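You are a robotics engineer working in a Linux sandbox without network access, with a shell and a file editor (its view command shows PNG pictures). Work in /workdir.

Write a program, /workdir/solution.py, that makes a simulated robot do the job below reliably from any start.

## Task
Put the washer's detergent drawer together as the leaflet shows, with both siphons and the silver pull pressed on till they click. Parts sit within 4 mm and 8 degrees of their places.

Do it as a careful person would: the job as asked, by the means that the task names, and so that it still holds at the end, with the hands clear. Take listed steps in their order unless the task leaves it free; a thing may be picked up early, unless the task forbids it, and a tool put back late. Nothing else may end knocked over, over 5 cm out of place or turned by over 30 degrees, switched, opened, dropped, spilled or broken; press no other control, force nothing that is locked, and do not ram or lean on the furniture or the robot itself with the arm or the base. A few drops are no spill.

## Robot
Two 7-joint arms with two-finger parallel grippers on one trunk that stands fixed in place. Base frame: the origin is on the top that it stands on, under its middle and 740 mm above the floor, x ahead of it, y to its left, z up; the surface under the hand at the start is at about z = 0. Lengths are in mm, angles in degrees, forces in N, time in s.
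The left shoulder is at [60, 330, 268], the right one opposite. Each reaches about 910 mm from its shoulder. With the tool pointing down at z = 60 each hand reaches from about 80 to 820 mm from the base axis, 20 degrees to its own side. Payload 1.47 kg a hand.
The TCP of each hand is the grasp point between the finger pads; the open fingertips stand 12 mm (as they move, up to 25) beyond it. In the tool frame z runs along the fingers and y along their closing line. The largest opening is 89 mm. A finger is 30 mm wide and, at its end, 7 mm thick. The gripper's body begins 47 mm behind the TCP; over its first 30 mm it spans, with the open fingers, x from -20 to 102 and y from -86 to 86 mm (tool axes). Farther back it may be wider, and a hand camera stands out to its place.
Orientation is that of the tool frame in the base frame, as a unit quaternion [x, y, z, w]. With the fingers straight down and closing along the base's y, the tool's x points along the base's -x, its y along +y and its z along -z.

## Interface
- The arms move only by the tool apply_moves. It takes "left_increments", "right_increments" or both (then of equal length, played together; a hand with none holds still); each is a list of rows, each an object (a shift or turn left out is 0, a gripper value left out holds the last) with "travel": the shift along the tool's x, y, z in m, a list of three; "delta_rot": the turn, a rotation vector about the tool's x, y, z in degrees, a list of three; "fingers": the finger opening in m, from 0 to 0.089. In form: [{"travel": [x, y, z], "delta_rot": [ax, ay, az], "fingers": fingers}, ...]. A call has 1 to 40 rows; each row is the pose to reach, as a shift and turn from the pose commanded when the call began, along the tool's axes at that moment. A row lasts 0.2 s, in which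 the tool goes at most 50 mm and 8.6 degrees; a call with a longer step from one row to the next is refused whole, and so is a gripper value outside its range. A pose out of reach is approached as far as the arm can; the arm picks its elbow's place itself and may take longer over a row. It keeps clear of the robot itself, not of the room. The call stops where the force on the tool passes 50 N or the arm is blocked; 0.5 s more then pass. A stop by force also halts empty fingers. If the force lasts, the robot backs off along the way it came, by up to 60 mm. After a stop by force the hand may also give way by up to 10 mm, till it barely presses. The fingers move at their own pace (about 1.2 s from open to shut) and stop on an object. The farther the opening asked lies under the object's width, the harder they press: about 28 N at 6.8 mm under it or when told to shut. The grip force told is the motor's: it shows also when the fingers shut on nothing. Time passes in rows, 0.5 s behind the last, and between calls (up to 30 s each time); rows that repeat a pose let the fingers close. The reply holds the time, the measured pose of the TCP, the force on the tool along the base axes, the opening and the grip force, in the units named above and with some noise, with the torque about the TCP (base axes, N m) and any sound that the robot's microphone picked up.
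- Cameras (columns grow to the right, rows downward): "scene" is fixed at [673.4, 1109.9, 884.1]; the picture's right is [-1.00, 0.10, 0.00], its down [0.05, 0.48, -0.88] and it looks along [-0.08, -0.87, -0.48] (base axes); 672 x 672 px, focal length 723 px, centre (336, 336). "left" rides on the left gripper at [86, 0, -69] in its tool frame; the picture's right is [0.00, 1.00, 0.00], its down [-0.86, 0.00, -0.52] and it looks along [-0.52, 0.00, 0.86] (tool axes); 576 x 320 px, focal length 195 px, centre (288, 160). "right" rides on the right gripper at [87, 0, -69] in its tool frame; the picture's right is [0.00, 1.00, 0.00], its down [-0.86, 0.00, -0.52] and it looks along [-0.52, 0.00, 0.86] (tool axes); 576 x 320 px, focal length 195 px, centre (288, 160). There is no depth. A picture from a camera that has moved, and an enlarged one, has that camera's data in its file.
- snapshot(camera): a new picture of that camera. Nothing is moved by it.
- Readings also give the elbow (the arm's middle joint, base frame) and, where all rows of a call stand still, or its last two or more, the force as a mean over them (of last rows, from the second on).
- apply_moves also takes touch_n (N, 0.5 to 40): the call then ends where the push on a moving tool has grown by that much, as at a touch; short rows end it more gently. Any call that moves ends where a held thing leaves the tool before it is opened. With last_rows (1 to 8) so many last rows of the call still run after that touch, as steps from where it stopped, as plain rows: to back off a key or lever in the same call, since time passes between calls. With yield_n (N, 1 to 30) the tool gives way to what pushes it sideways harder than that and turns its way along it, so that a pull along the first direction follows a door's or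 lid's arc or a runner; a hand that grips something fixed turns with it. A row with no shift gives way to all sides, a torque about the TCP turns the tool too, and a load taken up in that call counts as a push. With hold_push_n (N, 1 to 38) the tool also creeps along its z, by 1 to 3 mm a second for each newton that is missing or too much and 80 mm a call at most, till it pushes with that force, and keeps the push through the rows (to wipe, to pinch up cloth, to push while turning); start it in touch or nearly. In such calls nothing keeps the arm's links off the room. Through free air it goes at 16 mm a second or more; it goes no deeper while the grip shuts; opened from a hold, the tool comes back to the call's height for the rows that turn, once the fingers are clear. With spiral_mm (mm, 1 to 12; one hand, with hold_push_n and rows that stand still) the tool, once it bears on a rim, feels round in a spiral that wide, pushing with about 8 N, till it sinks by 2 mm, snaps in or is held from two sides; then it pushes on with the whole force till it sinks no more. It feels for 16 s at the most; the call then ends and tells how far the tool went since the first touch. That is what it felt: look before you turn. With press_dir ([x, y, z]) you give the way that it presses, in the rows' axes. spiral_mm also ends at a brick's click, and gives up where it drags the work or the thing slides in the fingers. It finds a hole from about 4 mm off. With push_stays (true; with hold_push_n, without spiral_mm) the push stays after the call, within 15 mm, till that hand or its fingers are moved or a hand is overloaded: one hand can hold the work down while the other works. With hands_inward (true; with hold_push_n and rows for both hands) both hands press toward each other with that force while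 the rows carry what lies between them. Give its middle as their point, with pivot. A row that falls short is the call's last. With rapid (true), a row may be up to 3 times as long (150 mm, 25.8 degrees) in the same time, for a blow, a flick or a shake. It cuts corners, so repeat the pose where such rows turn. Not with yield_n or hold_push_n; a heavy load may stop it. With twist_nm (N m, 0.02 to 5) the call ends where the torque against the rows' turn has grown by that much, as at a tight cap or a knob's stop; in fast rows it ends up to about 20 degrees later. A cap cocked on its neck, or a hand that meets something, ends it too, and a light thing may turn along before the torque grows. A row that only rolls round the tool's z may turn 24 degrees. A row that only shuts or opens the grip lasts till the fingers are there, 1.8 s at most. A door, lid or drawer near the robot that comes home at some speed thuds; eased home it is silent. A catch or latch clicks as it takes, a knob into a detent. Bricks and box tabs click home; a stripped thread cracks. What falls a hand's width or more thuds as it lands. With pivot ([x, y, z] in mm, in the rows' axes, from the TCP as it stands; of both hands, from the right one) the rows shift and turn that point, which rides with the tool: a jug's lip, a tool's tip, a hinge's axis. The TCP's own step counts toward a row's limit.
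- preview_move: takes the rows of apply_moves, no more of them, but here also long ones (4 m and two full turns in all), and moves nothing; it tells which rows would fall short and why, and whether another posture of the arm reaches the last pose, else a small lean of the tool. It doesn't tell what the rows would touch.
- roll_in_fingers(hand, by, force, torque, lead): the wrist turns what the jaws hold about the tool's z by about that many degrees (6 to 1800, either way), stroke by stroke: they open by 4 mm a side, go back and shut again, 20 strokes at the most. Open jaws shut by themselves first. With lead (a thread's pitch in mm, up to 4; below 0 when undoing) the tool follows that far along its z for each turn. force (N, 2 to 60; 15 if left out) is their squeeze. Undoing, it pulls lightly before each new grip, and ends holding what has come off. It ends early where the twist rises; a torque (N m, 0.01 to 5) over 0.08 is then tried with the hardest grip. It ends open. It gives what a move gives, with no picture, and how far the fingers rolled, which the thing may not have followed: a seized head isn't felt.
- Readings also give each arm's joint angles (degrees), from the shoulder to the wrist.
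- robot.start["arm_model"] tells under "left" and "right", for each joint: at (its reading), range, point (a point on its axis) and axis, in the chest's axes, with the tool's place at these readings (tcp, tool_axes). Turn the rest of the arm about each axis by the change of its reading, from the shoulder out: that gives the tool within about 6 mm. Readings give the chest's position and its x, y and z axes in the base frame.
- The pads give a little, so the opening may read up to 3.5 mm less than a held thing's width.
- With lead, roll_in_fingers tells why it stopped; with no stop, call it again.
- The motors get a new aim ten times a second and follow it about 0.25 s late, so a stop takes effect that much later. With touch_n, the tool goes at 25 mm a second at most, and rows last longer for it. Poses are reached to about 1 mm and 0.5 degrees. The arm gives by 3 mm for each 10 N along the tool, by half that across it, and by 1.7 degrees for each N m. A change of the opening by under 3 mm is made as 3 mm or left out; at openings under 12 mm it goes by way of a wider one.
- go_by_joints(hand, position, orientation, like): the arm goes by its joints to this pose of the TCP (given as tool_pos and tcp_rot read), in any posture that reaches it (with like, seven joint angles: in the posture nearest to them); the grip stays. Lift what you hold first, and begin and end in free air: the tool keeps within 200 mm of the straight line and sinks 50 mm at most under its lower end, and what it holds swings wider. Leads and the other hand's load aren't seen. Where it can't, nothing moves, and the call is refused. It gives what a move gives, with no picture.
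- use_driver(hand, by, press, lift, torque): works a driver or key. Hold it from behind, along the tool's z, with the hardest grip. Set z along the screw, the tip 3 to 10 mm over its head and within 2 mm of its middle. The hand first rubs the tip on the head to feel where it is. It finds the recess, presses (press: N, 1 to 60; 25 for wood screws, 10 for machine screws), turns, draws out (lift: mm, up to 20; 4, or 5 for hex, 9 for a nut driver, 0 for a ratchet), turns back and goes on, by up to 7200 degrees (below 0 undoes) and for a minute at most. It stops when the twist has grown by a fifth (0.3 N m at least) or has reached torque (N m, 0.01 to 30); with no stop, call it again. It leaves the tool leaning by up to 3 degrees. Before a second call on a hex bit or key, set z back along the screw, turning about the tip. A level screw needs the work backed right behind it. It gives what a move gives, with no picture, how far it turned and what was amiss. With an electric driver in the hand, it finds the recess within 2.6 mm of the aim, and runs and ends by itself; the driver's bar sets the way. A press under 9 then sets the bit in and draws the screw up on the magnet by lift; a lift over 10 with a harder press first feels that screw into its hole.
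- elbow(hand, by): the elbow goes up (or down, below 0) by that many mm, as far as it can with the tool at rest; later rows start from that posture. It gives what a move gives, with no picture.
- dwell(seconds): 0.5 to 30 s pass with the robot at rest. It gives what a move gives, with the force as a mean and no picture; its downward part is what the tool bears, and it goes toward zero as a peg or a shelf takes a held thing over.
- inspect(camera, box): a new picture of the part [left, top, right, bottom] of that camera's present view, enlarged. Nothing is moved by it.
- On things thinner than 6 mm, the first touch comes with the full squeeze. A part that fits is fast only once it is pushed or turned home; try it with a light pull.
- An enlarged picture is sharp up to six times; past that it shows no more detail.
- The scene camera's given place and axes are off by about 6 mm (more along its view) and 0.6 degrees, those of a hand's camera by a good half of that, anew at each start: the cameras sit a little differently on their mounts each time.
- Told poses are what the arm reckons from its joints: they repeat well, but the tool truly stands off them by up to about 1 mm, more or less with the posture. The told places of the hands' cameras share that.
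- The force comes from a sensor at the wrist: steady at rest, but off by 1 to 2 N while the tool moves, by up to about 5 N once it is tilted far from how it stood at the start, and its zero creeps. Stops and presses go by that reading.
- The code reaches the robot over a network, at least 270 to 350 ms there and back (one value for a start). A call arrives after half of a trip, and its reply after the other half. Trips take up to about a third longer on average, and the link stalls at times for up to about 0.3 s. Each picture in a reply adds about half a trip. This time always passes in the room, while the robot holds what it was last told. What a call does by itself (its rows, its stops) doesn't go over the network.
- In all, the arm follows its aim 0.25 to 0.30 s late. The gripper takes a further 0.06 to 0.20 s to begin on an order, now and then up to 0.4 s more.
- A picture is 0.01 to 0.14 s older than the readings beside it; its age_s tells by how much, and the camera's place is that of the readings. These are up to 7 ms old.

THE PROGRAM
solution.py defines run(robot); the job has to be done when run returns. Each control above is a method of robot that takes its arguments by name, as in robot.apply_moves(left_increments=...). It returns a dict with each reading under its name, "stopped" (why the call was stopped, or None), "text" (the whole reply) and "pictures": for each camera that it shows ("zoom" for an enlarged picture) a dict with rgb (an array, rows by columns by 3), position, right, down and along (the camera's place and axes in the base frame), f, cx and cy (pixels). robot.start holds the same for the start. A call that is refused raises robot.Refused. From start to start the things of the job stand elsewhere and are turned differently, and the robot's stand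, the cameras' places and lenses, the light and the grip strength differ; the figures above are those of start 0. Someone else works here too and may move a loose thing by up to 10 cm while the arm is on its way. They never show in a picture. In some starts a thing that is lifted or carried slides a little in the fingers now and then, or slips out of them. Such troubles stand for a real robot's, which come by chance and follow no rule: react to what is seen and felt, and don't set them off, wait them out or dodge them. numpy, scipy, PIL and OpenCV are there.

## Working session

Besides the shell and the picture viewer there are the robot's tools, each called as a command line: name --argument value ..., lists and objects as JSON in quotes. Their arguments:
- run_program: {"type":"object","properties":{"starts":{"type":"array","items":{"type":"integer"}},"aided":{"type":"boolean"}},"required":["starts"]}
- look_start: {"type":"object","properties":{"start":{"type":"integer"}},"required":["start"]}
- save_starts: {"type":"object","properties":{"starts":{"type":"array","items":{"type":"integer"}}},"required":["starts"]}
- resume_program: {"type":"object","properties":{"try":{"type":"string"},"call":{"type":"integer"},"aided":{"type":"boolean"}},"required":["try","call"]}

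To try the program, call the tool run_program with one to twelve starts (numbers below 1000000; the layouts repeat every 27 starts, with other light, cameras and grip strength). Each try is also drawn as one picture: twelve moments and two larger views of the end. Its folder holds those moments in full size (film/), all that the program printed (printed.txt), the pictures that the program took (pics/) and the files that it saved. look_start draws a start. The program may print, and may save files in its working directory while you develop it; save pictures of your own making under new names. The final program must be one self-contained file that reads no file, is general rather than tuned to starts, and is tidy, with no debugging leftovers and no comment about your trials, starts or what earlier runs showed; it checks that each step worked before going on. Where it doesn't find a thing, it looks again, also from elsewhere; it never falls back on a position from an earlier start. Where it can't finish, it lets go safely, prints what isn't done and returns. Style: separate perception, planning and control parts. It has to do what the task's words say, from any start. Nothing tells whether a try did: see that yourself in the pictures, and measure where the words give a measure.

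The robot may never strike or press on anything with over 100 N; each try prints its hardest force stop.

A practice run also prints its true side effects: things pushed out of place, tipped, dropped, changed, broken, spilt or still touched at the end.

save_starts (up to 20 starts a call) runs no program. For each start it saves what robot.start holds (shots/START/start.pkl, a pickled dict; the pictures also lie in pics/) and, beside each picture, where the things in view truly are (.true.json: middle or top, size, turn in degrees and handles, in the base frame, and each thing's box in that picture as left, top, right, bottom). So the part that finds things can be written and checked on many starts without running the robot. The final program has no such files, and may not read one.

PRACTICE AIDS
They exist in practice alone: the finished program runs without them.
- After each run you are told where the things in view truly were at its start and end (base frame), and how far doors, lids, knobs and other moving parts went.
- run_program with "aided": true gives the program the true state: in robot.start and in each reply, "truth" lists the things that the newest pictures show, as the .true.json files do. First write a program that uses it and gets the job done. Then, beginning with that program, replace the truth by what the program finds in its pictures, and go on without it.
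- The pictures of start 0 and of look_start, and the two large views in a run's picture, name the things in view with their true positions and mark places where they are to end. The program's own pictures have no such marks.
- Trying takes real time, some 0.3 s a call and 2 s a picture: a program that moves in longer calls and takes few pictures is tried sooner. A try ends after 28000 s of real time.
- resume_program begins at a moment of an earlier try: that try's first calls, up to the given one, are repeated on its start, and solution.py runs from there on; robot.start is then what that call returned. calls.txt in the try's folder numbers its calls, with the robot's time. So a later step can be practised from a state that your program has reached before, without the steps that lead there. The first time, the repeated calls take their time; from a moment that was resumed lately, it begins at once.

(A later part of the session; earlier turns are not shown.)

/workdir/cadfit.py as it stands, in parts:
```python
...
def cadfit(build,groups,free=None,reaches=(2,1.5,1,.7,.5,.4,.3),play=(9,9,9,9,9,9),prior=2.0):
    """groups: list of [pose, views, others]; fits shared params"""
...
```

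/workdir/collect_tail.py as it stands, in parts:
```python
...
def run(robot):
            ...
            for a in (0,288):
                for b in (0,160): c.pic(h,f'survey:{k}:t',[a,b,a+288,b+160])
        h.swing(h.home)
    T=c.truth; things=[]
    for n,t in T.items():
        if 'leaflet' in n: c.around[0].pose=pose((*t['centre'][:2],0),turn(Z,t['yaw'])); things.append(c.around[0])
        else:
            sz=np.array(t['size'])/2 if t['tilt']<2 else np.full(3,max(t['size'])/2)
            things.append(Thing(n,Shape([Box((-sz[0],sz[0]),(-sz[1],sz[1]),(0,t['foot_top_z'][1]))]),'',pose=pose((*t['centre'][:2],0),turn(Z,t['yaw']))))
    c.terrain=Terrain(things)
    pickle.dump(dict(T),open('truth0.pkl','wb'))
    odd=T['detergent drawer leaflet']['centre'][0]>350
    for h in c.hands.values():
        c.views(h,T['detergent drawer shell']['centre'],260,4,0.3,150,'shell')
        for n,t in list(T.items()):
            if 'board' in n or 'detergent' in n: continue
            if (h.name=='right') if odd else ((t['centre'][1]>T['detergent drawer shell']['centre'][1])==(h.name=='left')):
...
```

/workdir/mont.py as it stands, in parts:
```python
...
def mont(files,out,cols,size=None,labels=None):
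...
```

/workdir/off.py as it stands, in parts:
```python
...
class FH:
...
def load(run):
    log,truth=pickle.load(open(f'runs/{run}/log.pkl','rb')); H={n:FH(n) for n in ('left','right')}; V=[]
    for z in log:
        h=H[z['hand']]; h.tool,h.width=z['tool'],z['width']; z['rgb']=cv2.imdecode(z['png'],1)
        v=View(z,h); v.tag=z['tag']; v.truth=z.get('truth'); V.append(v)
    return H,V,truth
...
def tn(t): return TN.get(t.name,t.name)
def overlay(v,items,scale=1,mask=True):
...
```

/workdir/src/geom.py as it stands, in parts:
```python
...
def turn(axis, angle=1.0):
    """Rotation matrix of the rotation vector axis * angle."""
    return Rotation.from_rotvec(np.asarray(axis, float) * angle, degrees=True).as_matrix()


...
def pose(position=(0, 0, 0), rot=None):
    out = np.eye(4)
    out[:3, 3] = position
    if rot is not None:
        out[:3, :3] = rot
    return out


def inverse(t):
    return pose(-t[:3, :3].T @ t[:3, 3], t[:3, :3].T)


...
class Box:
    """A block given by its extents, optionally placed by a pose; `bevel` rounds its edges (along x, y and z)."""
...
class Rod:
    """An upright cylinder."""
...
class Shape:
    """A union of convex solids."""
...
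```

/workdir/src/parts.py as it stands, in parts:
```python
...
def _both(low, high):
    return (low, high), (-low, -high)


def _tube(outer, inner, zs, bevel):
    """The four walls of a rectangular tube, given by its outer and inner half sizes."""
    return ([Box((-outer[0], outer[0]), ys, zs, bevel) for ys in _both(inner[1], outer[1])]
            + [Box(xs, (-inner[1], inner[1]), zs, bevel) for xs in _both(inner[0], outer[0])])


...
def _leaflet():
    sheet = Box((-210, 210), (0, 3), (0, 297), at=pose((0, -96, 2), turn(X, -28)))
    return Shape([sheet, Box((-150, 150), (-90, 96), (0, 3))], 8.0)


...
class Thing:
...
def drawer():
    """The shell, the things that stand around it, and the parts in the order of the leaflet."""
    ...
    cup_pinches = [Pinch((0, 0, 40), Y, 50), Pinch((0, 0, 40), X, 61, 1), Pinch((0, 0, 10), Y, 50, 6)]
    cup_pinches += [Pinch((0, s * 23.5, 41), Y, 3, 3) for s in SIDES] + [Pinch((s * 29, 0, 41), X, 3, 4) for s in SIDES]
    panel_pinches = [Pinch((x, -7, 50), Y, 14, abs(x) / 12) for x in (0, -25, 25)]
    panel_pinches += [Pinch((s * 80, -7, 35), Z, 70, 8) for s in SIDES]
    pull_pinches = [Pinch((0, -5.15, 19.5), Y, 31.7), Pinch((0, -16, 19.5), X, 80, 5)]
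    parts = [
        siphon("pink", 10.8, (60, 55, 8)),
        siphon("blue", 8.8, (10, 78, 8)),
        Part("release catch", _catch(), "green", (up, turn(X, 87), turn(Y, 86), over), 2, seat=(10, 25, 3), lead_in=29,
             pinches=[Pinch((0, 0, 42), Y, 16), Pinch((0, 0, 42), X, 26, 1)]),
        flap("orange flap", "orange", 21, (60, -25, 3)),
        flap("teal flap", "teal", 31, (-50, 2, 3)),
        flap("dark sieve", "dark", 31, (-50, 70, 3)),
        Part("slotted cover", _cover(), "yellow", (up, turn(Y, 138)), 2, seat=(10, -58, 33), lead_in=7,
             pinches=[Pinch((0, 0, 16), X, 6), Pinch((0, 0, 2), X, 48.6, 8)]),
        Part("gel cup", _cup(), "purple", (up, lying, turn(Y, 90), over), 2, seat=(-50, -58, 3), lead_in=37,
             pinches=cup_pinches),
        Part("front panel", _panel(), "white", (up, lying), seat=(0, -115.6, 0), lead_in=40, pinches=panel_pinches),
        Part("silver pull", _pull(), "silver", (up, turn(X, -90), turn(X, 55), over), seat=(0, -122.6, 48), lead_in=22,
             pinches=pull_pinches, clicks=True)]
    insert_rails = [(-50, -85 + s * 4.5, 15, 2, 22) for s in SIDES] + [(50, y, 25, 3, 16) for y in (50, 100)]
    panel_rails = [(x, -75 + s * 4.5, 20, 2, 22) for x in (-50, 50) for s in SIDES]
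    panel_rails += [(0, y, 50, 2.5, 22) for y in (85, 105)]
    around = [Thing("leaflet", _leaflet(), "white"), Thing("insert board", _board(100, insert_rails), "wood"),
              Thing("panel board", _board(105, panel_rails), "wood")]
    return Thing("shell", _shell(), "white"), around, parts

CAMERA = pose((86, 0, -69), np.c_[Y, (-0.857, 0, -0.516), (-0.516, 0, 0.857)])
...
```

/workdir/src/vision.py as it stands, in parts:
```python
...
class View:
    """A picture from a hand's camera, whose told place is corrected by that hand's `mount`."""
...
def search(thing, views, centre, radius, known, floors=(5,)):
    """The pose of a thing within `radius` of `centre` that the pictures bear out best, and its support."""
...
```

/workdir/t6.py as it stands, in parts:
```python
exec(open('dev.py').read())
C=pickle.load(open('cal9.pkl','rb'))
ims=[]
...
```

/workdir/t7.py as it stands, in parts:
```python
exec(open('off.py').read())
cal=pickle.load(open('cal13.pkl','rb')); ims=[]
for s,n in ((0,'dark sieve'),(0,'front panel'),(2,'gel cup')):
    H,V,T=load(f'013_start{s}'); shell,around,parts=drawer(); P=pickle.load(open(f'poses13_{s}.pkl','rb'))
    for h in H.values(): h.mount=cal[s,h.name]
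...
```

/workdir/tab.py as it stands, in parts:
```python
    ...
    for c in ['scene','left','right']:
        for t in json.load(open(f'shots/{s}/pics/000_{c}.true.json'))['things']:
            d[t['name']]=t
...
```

View /workdir/pics/m.png

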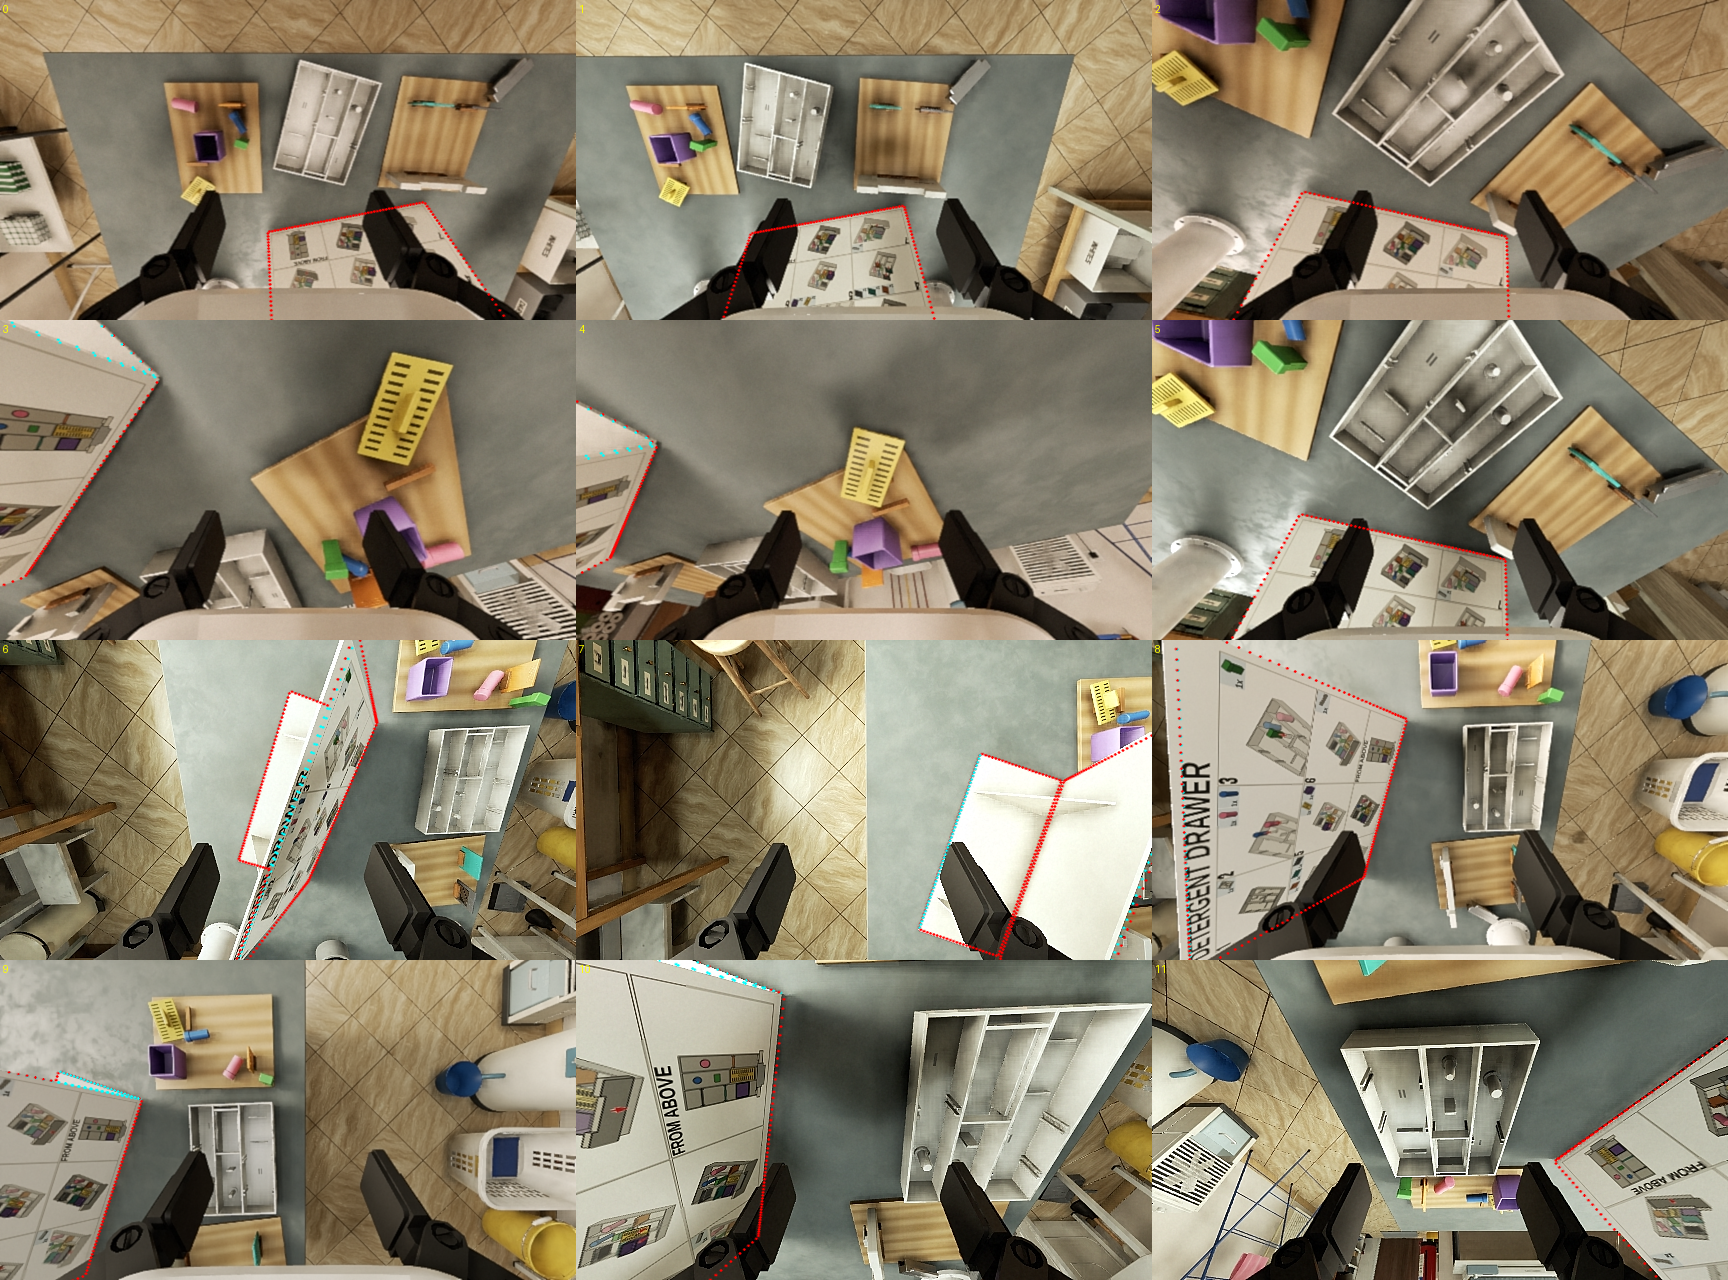

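```bash
cd /workdir && python3 - <<'E'
s=open('src/parts.py').read()
s=s.replace('''    sheet = Box((-210, 210), (0, 3), (0, 297), at=pose((0, -96, 2), turn(X, -28)))
    return Shape([sheet, Box((-150, 150), (-90, 96), (0, 3))], 8.0)''','''    sheet = Box((-210, 210), (0, 3), (0, 301), at=pose((0, -98, 4), turn(X, -30)))
    return Shape([sheet, Box((-210, 210), (-95, 96), (0, 2))], 8.0)''')
open('src/parts.py','w').write(s)
E
cat > t9.py <<'E'
exec(open('cadfit.py').read())
cal=pickle.load(open('cal13.pkl','rb')); C9=pickle.load(open('cal9.pkl','rb'))
shell,around,parts=drawer(); PT={p.name:p for p in parts}
def groups(name,h):
    G=[]; t=PT[name]
    for s in (1,2):
        H=FH(h); H.mount=C9[s,h]; vs=[]; T={}
        for k in (range(9) if h=='left' else (0,1,2,7,8)):
            f=f"runs/009_start{s}/{tn(t).replace(' ','')}_{k}.pkl"
            if not os.path.exists(f): continue
            z,tr=pickle.load(open(f,'rb')); H.tool=np.eye(4); H.width=89; v=View(z,H); v.tool=v.told@inverse(CAMERA); vs.append(v)
        for c in ('scene','left','right'):
            for x in json.load(open(f'shots/{s}/pics/000_{c}.true.json'))['things']: T[x['name']]=x
        G.append((vs,T))
    for s in (0,2,17,20):
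        H,V,T=load(f'013_start{s}')
        for hh in H.values(): hh.mount=cal[s,hh.name]
        G.append(([v for v in V if v.tag.startswith(tn(t)) and v.tag.endswith('z')],T))
    out=[]
    for vs,T in G:
        others=[Thing(x.name,x.shape,x.colour,pose=pose((*T[x.name]['centre'][:2],0),turn(Z,T[x.name]['yaw']))) for x in around[1:]]
        tr=T[tn(t)]
        if tr['tilt']==0:
            R=turn(Z,tr['yaw']); at=pose(np.array(tr['centre'])-R@t.shape.middle,R); at[2,3]=tr['foot_top_z'][0]
            at=fit(t.shape,at,vs,(2,2,.5,.5,.5,1),(1.5,1,.7),others)
        else: at=search(t,vs[:4],np.array(tr['centre']),12,others)[0]
        out.append([at,vs,others])
    return out
import json
def siphon(r=8.8,R=10.6,h=38,H=48,b=1.5): return Shape([Rod(0,0,r,(0,h),.2),Rod(0,0,R,(h,H),b)],2)
def siphon2(r=10.8,R=12.6,h=38,H=48,b=1.5): return siphon(r,R,h,H,b)
def catch(a=10.6,c=5.7,A=13,B=8,h=36,H=48,b=1.2,sa=7.6,sb=2.7): return Shape(_tube((a,c),(sa,sb),(0,h),.3)+[Box((-A,A),(-B,B),(h,H),b)],2)
def flap(a=21,t=1.9,H=53,b=.8): return Shape([Box((-a,a),(-t,t),(0,H),b)],2.5)
def flap2(a=31,t=1.9,H=53,b=.8): return flap(a,t,H,b)
def cup(a=30.5,c=25,H=48,t=3,b=1.0,r=4): return Shape(_tube((a,c),(a-t,c-t),(0,H),(b,b,r))+[Box((-27.5,27.5),(-22,22),(0,3))],2.5)
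def cover(a=24.3,c=42.5,t=4,ha=3,hc=16,H=22,b=1): return Shape([Box((-a,a),(-c,c),(0,t),.3),Box((-ha,ha),(-hc,hc),(4,H),b)],2.5)
def panel(a=95,t=14,H=70,n=50.3,nz=58,b=1.5,h0=61,h1=81,hz=45,hz0=20,hy=7.8,hy0=4.3,hb=40):
    S=[Box((-a,a),(-t,0),(0,nz),b)]+[Box(xs,(-t,0),(53,H),b) for xs in _both(n,a)]
    for xs in _both(h0,h1): S+=[Box(xs,(0,hy),(hb,hz),.5),Box(xs,(hy0,hy),(hz0,hb+1),.5)]
    return Shape(S,2.5)
def pull(a=49,c=10.7,H=22,g=7.7,gz=10,la=40,ly=21,lz0=17,lz1=22,b=1,bl=1):
    return Shape([Box((-a,a),ys,(0,13)) for ys in _both(g,c)]+[Box((-a,a),(-c,c),(gz,H),b),Box((-la,la),(-ly,-9),(lz0,lz1),bl)],2.5)
ims=[]
for n,h,b in [[('blue siphon','left',siphon),('pink siphon','left',siphon2),('release catch','left',catch),('orange flap','left',flap),('gel cup','left',cup),('slotted cover','left',cover)],[('teal flap','right',flap2),('dark sieve','right',flap2),('front panel','right',panel),('silver pull','right',pull)]][int(sys.argv[1])]:
    G=groups(n,h); print(n); sh=cadfit(b,G,reaches=(1,.7,.5,.4,.3),prior=1)
    if n in('front panel','silver pull'): ims+=[overlay(v,[(sh,g[0])],mask=False) for g in G[:2] for v in g[1][1:4]]
if ims: mont(ims,'pics/m.png',3)
E
export OMP_NUM_THREADS=1 OPENBLAS_NUM_THREADS=1; (python3 t9.py 0 > o1.txt 2>&1 &  python3 t9.py 1 > o2.txt 2>&1; wait); cat o1.txt o2.txt
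```

```text
blue siphon
r=8.76(0.02) R=10.57(0.04) h=37.89(0.06) H=47.62(0.06) b=0.89(0.16) sup [0.87 0.85 0.81 0.88 0.78 0.75]
pink siphon
r=10.84(0.02) R=12.58(0.04) h=37.80(0.06) H=47.95(0.06) b=1.36(0.18) sup [0.86 0.81 0.81 0.83 0.79 0.86]
release catch
a=10.48(0.02) c=5.82(0.03) A=12.87(0.06) B=7.85(0.06) h=35.80(0.08) H=47.89(0.08) b=1.40(0.21) sa=7.45(0.14) sb=2.81(0.12) sup [0.8  0.86 0.8  0.88 0.75 0.77]
orange flap
a=21.10(0.06) t=1.77(0.05) H=53.40(0.53) b=0.27(0.20) sup [0.85 0.83 0.83 0.83 0.82 0.82]
gel cup
a=30.60(0.03) c=25.08(0.03) H=46.73(0.11) t=3.17(0.06) b=0.90(0.12) r=4.45(0.14) sup [0.88 0.88 0.85 0.86 0.66 0.77]
slotted cover
a=24.33(0.02) c=42.60(0.03) t=3.47(0.05) ha=3.02(0.05) hc=15.88(0.06) H=21.28(0.10) b=0.78(0.19) sup [0.86 0.88 0.89 0.88 0.74 0.76]
teal flap
a=30.97(0.07) t=1.98(0.08) H=52.60(0.25) b=0.67(0.30) sup [0.84 0.79 0.86 0.9  0.87 0.71]
dark sieve
a=31.03(0.06) t=1.92(0.07) H=53.11(0.24) b=0.87(0.26) sup [0.79 0.8  0.87 0.87 0.84 0.79]
front panel
a=94.90(0.06) t=14.36(0.09) H=69.22(0.16) n=50.11(0.08) nz=57.19(0.16) b=0.73(0.19) h0=61.08(0.09) h1=81.35(0.09) hz=44.09(0.22) hz0=20.45(0.28) hy=7.64(0.08) hy0=4.11(0.14) hb=39.29(0.46) sup [0.79 0.75 0.82 0.81 0.83 0.73]
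silver pull
a=48.96(0.05) c=10.86(0.04) H=21.48(0.09) g=7.89(0.09) gz=9.76(0.27) la=39.89(0.09) ly=20.66(0.08) lz0=17.16(0.09) lz1=22.34(0.08) b=0.78(0.19) bl=1.67(0.19) sup [0.78 0.66 0.67 0.78 0.78 0.76]
```

View /workdir/pics/m.png

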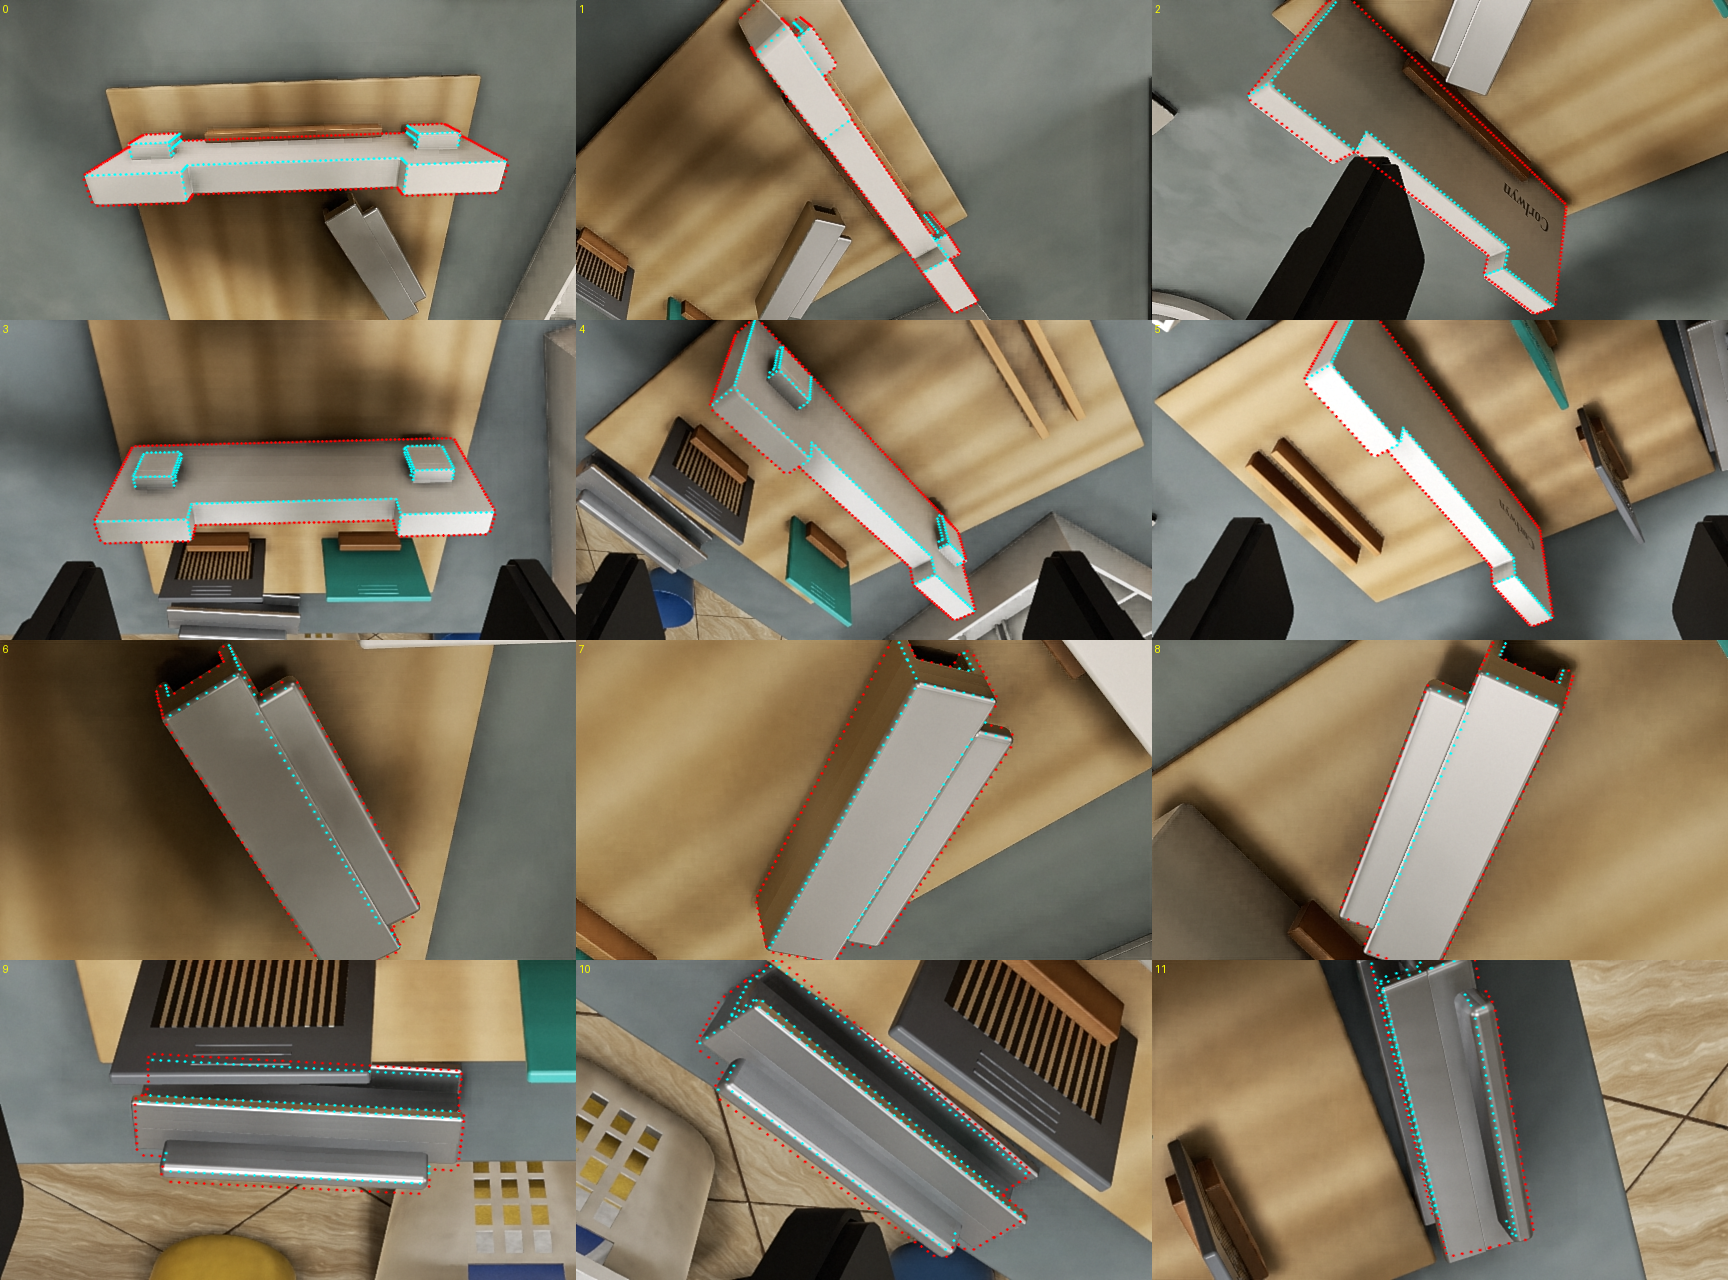

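```bash
cd /workdir; ls; wc -l src/*.py *.py; cat src/geom.py
```

```text
base.py
cadfit.py
cal13.pkl
cal8.pkl
cal8b.pkl
cal9.pkl
collect_tail.py
dev.py
mont.py
o1.txt
o2.txt
off.py
pics
poses13_0.pkl
poses13_17.pkl
poses13_2.pkl
poses13_20.pkl
runs
shots
solution.py
src
start0
t1.py
t2.py
t3.py
t4.py
t5.py
t6.py
t7.py
t8.py
t9.py
tab.py
   202 src/geom.py
    50 src/hand.py
    67 src/kin.py
   177 src/parts.py
   139 src/room.py
   364 src/vision.py
    50 base.py
    30 cadfit.py
    68 collect_tail.py
   121 dev.py
    15 mont.py
    38 off.py
   694 solution.py
    11 t1.py
    23 t2.py
    25 t3.py
    48 t4.py
     9 t5.py
     8 t6.py
     9 t7.py
    16 t8.py
    47 t9.py
    15 tab.py
  2226 total
"""Assembles the washer's detergent drawer. Lengths are in mm, angles in degrees, poses are 4 x 4 matrices."""
import functools
import itertools
from dataclasses import dataclass, field

import cv2
import numpy as np
from scipy.spatial.transform import Rotation

cv2.setNumThreads(1)

# ======================================================================================================================
# Geometry
# ======================================================================================================================
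X, Y, Z = np.eye(3)


def unit(v):
    v = np.asarray(v, float)
    return v / np.maximum(np.linalg.norm(v, axis=-1, keepdims=True), 1e-12)


def cross(a, b):
    return a[..., [1, 2, 0]] * b[..., [2, 0, 1]] - a[..., [2, 0, 1]] * b[..., [1, 2, 0]]


def turn(axis, angle=1.0):
    """Rotation matrix of the rotation vector axis * angle."""
    return Rotation.from_rotvec(np.asarray(axis, float) * angle, degrees=True).as_matrix()


def rotvec(rot):
    return Rotation.from_matrix(rot).as_rotvec(degrees=True)


def pose(position=(0, 0, 0), rot=None):
    out = np.eye(4)
    out[:3, 3] = position
    if rot is not None:
        out[:3, :3] = rot
    return out


def inverse(t):
    return pose(-t[:3, :3].T @ t[:3, 3], t[:3, :3].T)


def apply(t, points):
    return np.asarray(points, float) @ t[:3, :3].T + t[:3, 3]


def shifted(t, by):
    return pose(t[:3, 3] + by, t[:3, :3])


def nudged(t, twist):
    """The pose shifted by twist[:3] and turned about its own origin by twist[3:], both in the outer frame."""
    return pose(t[:3, 3] + twist[:3], turn(twist[3:]) @ t[:3, :3])


def twist_between(a, b):
    return np.r_[b[:3, 3] - a[:3, 3], rotvec(b[:3, :3] @ a[:3, :3].T)]


def gap(a, b):
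    """Distance and angle between two poses."""
    twist = twist_between(a, b)
    return np.linalg.norm(twist[:3]), np.linalg.norm(twist[3:])


def yaw_of(t):
    return np.degrees(np.arctan2(t[1, 0], t[0, 0]))


class Box:
    """A block given by its extents, optionally placed by a pose; `bevel` rounds its edges (along x, y and z)."""

    def __init__(self, xs, ys, zs, bevel=0.3, at=None):
        limits = np.sort(np.array([xs, ys, zs], float), axis=1)
        self.half = (limits[:, 1] - limits[:, 0]) / 2
        self.frame = (np.eye(4) if at is None else at) @ pose(limits.mean(axis=1))
        self.bevel = np.broadcast_to(bevel, 3)

    def planes(self):
        normals = np.vstack([self.frame[:3, :3].T, -self.frame[:3, :3].T])
        return normals, normals @ self.frame[:3, 3] + np.tile(self.half, 2)

    def distance(self, points):
        over = np.abs(apply(inverse(self.frame), points)) - self.half
        return np.linalg.norm(np.maximum(over, 0), axis=-1) + np.minimum(over.max(axis=-1), 0)

    def skin(self, step):
        axes = [np.linspace(-h, h, int(np.ceil(2 * h / step)) + 1) for h in self.half]
        grid = np.stack(np.meshgrid(*axes), -1).reshape(-1, 3)
        return apply(self.frame, grid[(np.abs(grid) >= self.half - 1e-6).any(axis=1)])

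    def edges(self, step):
        """Rows of: centre of the rounding, tangent, both faces' normals, radius, limb side (0 for a true edge)."""
        rows, axes = [], self.frame[:3, :3].T
        for k, (a, b) in itertools.product(range(3), itertools.product((-1, 1), repeat=2)):
            i, j, r = (k + 1) % 3, (k + 2) % 3, self.bevel[k]
            length = max(self.half[k] - max(self.bevel[i], self.bevel[j]), 0)
            count = int(2 * length / step + 0.6)
            for s in ((np.arange(count) + 0.5) / max(count, 1) * 2 - 1) * length:
                centre = s * axes[k] + a * (self.half[i] - r) * axes[i] + b * (self.half[j] - r) * axes[j]
                rows.append(np.r_[self.frame[:3, 3] + centre, axes[k], a * axes[i], b * axes[j], r, 0])
        return rows


class Rod:
    """An upright cylinder."""

    def __init__(self, x, y, radius, zs, bevel=0.3):
        self.centre = np.array([x, y, np.mean(zs)])
        self.radius, self.half, self.bevel = radius, abs(zs[1] - zs[0]) / 2, bevel

    @staticmethod
    def _ring(count):
        angles = np.arange(count) * 2 * np.pi / count
        return np.c_[np.cos(angles), np.sin(angles), 0 * angles]

    def planes(self):
        normals = np.vstack([self._ring(12), Z, -Z])
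        return normals, normals @ self.centre + np.r_[np.full(12, 0.965 * self.radius), self.half, self.half]

    def distance(self, points):
        d = points - self.centre
        over = np.stack([np.hypot(d[..., 0], d[..., 1]) - self.radius, np.abs(d[..., 2]) - self.half], -1)
        return np.linalg.norm(np.maximum(over, 0), axis=-1) + np.minimum(over.max(axis=-1), 0)

    def skin(self, step):
        ring = self._ring(max(8, int(2 * np.pi * self.radius / step))) * self.radius
        heights = np.linspace(-self.half, self.half, int(np.ceil(2 * self.half / step)) + 1)
        return self.centre + np.vstack([ring + h * Z for h in heights] + [self.half * Z, -self.half * Z])

    def edges(self, step):
        rows, r = [], self.bevel
        for out, end in itertools.product(self._ring(2 * int(np.pi * self.radius / step + 3.77)), (-1, 1)):
            centre = self.centre + (self.radius - r) * out + end * (self.half - r) * Z
            rows.append(np.r_[centre, cross(Z, out), out, end * Z, r, 0])
        count = int(2 * self.half / step + 0.77)
        for s, side in itertools.product(((np.arange(count) + 0.5) / count * 2 - 1) * (self.half - r), (-1, 1)):
            rows.append(np.r_[self.centre + s * Z, Z, X, Y, self.radius, side])
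        return rows


class Shape:
    """A union of convex solids."""

    def __init__(self, solids, step=3.0):
        self.solids, self.step = solids, step
        planes = [s.planes() for s in solids]
        self.normals = np.vstack([n for n, _ in planes]).astype(np.float32)
        self.offsets = np.concatenate([d for _, d in planes]).astype(np.float32)
        self.first_plane = np.cumsum([0] + [len(d) for _, d in planes[:-1]])
        self.skin = np.vstack([s.skin(6.0) for s in solids])
        self.low, self.high = self.skin.min(axis=0), self.skin.max(axis=0)
        self.middle = (self.low + self.high) / 2
        self.radius = np.linalg.norm(self.skin - self.middle, axis=1).max()
        self._edges = None

    def distance(self, points):
        return np.min([s.distance(points) for s in self.solids], axis=0)

    @property
    def edges(self):
        """Samples of the convex edges and round limbs that lie on the union's surface."""
        if self._edges is None:
            rows = np.array([row for s in self.solids for row in s.edges(self.step)])
            centre, n1, n2, r, limb = rows[:, :3], rows[:, 6:9], rows[:, 9:12], rows[:, 12:13], rows[:, 13] != 0
            corner = centre + r * (n1 + n2)
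            beside = [corner + 0.1 * (a * n1 + b * n2) for a, b in ((1, 1), (1, -1), (-1, 1))]
            free = np.all([self.distance(p) > 0 for p in beside], axis=0)
            self._edges = rows[np.where(limb, self.distance(centre + (r + 0.1) * X) > 0, free)]
        return self._edges

    def pierced(self, eye, points, beyond=False):
        """Whether the lines of sight from eye to the points (or on past them) pass through the shape."""
        room = self.offsets - self.normals @ eye.astype(np.float32)
        rate = (points - eye).astype(np.float32) @ self.normals.T
        with np.errstate(divide="ignore", invalid="ignore"):
            at = room / rate
        enter = np.maximum.reduceat(np.where(rate < 0, at, 0), self.first_plane, axis=1)
        leave = np.minimum.reduceat(np.where(rate >= 0, at, np.inf), self.first_plane, axis=1)
        return (np.maximum(enter, 0) < np.minimum(leave, np.inf if beyond else 1)).any(axis=1)

    def visible_edges(self, eye):
        """Points, tangents and outward directions of the edges seen from eye, and which of them are outline."""
        e = self.edges
        centre, tangent, n1, n2, r, side = e[:, :3], e[:, 3:6], e[:, 6:9], e[:, 9:12], e[:, 12:13], e[:, 13]
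        sight = unit(eye - centre)
        across = unit(cross(tangent, sight))
        f1, f2, limb = (n1 * sight).sum(1), (n2 * sight).sum(1), side != 0
        across *= np.where(limb, side, np.sign((across * (n1 + n2)).sum(1)))[:, None]
        contour = limb | (f1 * f2 < 0)
        points = centre + r * np.where(contour[:, None], across, unit(n1 + n2))
        probe = np.where(limb[:, None], centre + (r + 0.2) * across, centre + (r + 0.1) * (n1 + n2))
        crease = (np.minimum(f1, f2) > 0) & (r[:, 0] < 2)
        index = np.flatnonzero((contour | crease) & (np.abs((tangent * sight).sum(1)) < 0.97))
        index = index[~self.pierced(eye, probe[index])]
        outline = contour[index] & ~self.pierced(eye, probe[index] + 0.6 * across[index], beyond=True)
        return points[index], tangent[index], across[index], outline, index
```

```bash
cd /workdir; cat src/parts.py
```

```text
# ======================================================================================================================
# The things of the job
# ======================================================================================================================
SIDES = (-1, 1)


def _both(low, high):
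    return (low, high), (-low, -high)


def _tube(outer, inner, zs, bevel):
    """The four walls of a rectangular tube, given by its outer and inner half sizes."""
    return ([Box((-outer[0], outer[0]), ys, zs, bevel) for ys in _both(inner[1], outer[1])]
            + [Box(xs, (-inner[1], inner[1]), zs, bevel) for xs in _both(inner[0], outer[0])])


def _shell():
    """Its frame: x across the lanes, y from the front wall to the posts, z up from its underside."""
    solids = _tube((85, 115), (82, 112), (0, 40), 0.3) + [Box((-82, 82), (-112, 112), (0, 3))]
    solids += [Box((x, x + 3), (-112, 112), (3, 40)) for x in (-18, 35)]
    for y, walls in ((70, (-82, -22)), (2, (-82, -22)), (-25, (38, 78))):
        solids += [Box((x, x + 4), (y + s * 2.6, y + s * 5.6), (3, 38), 0.5) for x in walls for s in SIDES]
    solids += [Box((-15, 35), (y - 1.5, y + 1.5), (27, 40), 0.5) for y in (-102.8, -13.2)]
    solids += [Box((x, x + 4), (-101.3, -14.7), (3, 33)) for x in (-15, 31)]
    solids += [Box((-70, -30), (y - 1.5, y + 1.5), (3, 12), 0.5) for y in (-85.3, -30.7)]
    for x, y, r in ((10, 78, 5), (60, 55, 7)):
        solids += [Rod(x, y, r, (8, 35), 1.5), Rod(x, y, r + 3.5, (3, 8))]
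    return Shape(solids + [Box((3, 17), (23, 27), (3, 32), 0.8)])


def _board(half_width, rails):
    """A wooden board with rails, each given as middle, half length, half thickness and top."""
    return Shape([Box((-half_width, half_width), (-130, 130), (0, 8))]
                 + [Box((x - a, x + a), (y - b, y + b), (8, top)) for x, y, a, b, top in rails], 6.0)


def _leaflet():
    sheet = Box((-210, 210), (0, 3), (0, 301), at=pose((0, -98, 4), turn(X, -30)))
    return Shape([sheet, Box((-210, 210), (-95, 96), (0, 2))], 8.0)


def _siphon(radius):
    return Shape([Rod(0, 0, radius, (0, 38), 0.2), Rod(0, 0, radius + 1.8, (38, 48), 1.5)], 2.0)


def _flap(half_width):
    return Shape([Box((-half_width, half_width), (-1.9, 1.9), (0, 53), 0.8)], 2.5)


def _catch():
    return Shape(_tube((10.6, 5.7), (7.6, 2.7), (0, 36), 0.3) + [Box((-13, 13), (-8, 8), (36, 48), 1.2)], 2.0)


def _cup():
    return Shape(_tube((30.5, 25), (27.5, 22), (0, 48), 1.4) + [Box((-27.5, 27.5), (-22, 22), (0, 3))])


def _cover():
    return Shape([Box((-24.3, 24.3), (-42.5, 42.5), (0, 4)), Box((-3, 3), (-16, 16), (4, 22), 1.0)], 2.5)


def _panel():
    """Its back face lies in y = 0, with the hooks behind it."""
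    solids = [Box((-95, 95), (-14, 0), (0, 58), 1.5)]
    solids += [Box(xs, (-14, 0), (55, 70), 1.5) for xs in _both(50.3, 95)]
    for xs in _both(61, 81):
        solids += [Box(xs, (0, 7.8), (40, 45), 0.5), Box(xs, (4.3, 7.8), (20, 41), 0.5)]
    return Shape(solids)


def _pull():
    """A channel that opens downward, with its lip toward -y."""
    legs = [Box((-49, 49), ys, (0, 12)) for ys in _both(7.7, 10.7)]
    return Shape(legs + [Box((-49, 49), (-10.7, 10.7), (10, 22), 1.0), Box((-40, 40), (-21, -9), (17, 22), 1.0)], 2.5)


@dataclass(eq=False)
class Pinch:
    """Two opposite faces to hold a part by: a spot midway between them, their normal and their distance."""
    spot: tuple
    axis: np.ndarray
    width: float
    cost: float = 0.0


@dataclass(eq=False)
class Thing:
    name: str
    shape: Shape
    colour: str
    rests: tuple = (np.eye(3),)  # the ways that it can lie, the handiest first
    twins: int = 1  # it looks the same at so many turns about its z
    pose: np.ndarray = None


@dataclass(eq=False)
class Part(Thing):
    pinches: list = field(default_factory=list)
    seat: tuple = (0, 0, 0)  # in the shell's frame
    lead_in: float = 0.0  # how far over its seat it begins to engage
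    clicks: bool = False
    fitted: bool = False


def drawer():
    """The shell, the things that stand around it, and the parts in the order of the leaflet."""
    up, lying, over = np.eye(3), turn(X, 90), turn(X, 180)

    def siphon(colour, radius, seat):
        pinches = [Pinch((0, 0, 42), X, 2 * radius + 3.6), Pinch((0, 0, 30), X, 2 * radius, 3)]
        return Part(f"{colour} siphon", _siphon(radius), colour, (up, turn(X, 87), over), 24,
                    pinches=pinches, seat=seat, lead_in=27, clicks=True)

    def flap(name, colour, half_width, seat):
        pinches = [Pinch((0, 0, 46), Y, 3.8), Pinch((0, 0, 44), X, 2 * half_width, 6)]
        return Part(name, _flap(half_width), colour, (up, lying), 2, pinches=pinches, seat=seat, lead_in=37)

    cup_pinches = [Pinch((0, 0, 40), Y, 50), Pinch((0, 0, 40), X, 61, 1), Pinch((0, 0, 10), Y, 50, 6)]
    cup_pinches += [Pinch((0, s * 23.5, 41), Y, 3, 3) for s in SIDES] + [Pinch((s * 29, 0, 41), X, 3, 4) for s in SIDES]
    panel_pinches = [Pinch((x, -7, 50), Y, 14, abs(x) / 12) for x in (0, -25, 25)]
    panel_pinches += [Pinch((s * 80, -7, 35), Z, 70, 8) for s in SIDES]
    pull_pinches = [Pinch((0, -5.15, 19.5), Y, 31.7), Pinch((0, -16, 19.5), X, 80, 5)]
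    parts = [
        siphon("pink", 10.8, (60, 55, 8)),
        siphon("blue", 8.8, (10, 78, 8)),
        Part("release catch", _catch(), "green", (up, turn(X, 87), turn(Y, 86), over), 2, seat=(10, 25, 3), lead_in=29,
             pinches=[Pinch((0, 0, 42), Y, 16), Pinch((0, 0, 42), X, 26, 1)]),
        flap("orange flap", "orange", 21, (60, -25, 3)),
        flap("teal flap", "teal", 31, (-50, 2, 3)),
        flap("dark sieve", "dark", 31, (-50, 70, 3)),
        Part("slotted cover", _cover(), "yellow", (up, turn(Y, 138)), 2, seat=(10, -58, 33), lead_in=7,
             pinches=[Pinch((0, 0, 16), X, 6), Pinch((0, 0, 2), X, 48.6, 8)]),
        Part("gel cup", _cup(), "purple", (up, lying, turn(Y, 90), over), 2, seat=(-50, -58, 3), lead_in=37,
             pinches=cup_pinches),
        Part("front panel", _panel(), "white", (up, lying), seat=(0, -115.6, 0), lead_in=40, pinches=panel_pinches),
        Part("silver pull", _pull(), "silver", (up, turn(X, -90), turn(X, 55), over), seat=(0, -122.6, 48), lead_in=22,
             pinches=pull_pinches, clicks=True)]
    insert_rails = [(-50, -85 + s * 4.5, 15, 2, 22) for s in SIDES] + [(50, y, 25, 3, 16) for y in (50, 100)]
    panel_rails = [(x, -75 + s * 4.5, 20, 2, 22) for x in (-50, 50) for s in SIDES]
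    panel_rails += [(0, y, 50, 2.5, 22) for y in (85, 105)]
    around = [Thing("leaflet", _leaflet(), "white"), Thing("insert board", _board(100, insert_rails), "wood"),
              Thing("panel board", _board(105, panel_rails), "wood")]
    return Thing("shell", _shell(), "white"), around, parts


CAMERA = pose((86, 0, -69), np.c_[Y, (-0.857, 0, -0.516), (-0.516, 0, 0.857)])
FULL_OPENING = 89.0


def fingertip(width):
    """How far the fingertips stand beyond the tool point at this opening."""
    return 24.6 - 55 + np.sqrt(55 ** 2 - (width / 2 - 9.5) ** 2)


def finger_solids(width):
    half, tip, solids = width / 2, fingertip(width), []
    for x, y0, y1, z0, z1 in ((15, 0, 7, 0, 39), (7.5, 6, 12, 9, 40), (13, 2, 17, 39, 54), (13, -4, 45, 54, 82)):
        solids += [Box((-x, x), ys, (tip - z1, tip - z0)) for ys in _both(half + y0, half + y1)]
    return solids


def finger_links(width):
    """What else of the gripper shows in its own camera."""
    half, tip = width / 2, fingertip(width)
    links = [Box((-11, 11), ys, (max(tip - 70, -50), tip - 45)) for ys in _both(half - 4, half + 36)]
    return links + [Box((10, 31), (-55, 55), (-50, -45))]


@functools.cache
def hand_skin(width):
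    """Points on the gripper, its camera and the wrist, in the tool frame."""
    body = [Box((-23, 31), (-55, 55), (-150, -45)), Box((-62, -23), (-21, 21), (-129, -76)),
            Box((69, 116), (-19, 19), (-104, -60)), Box((31, 90), (-15, 15), (-128, -84)), Rod(0, 0, 48, (-260, -140))]
    return np.vstack([s.skin(4.0) for s in finger_solids(width)[:4]]
                     + [s.skin(10.0) for s in finger_solids(width)[4:] + body])
```

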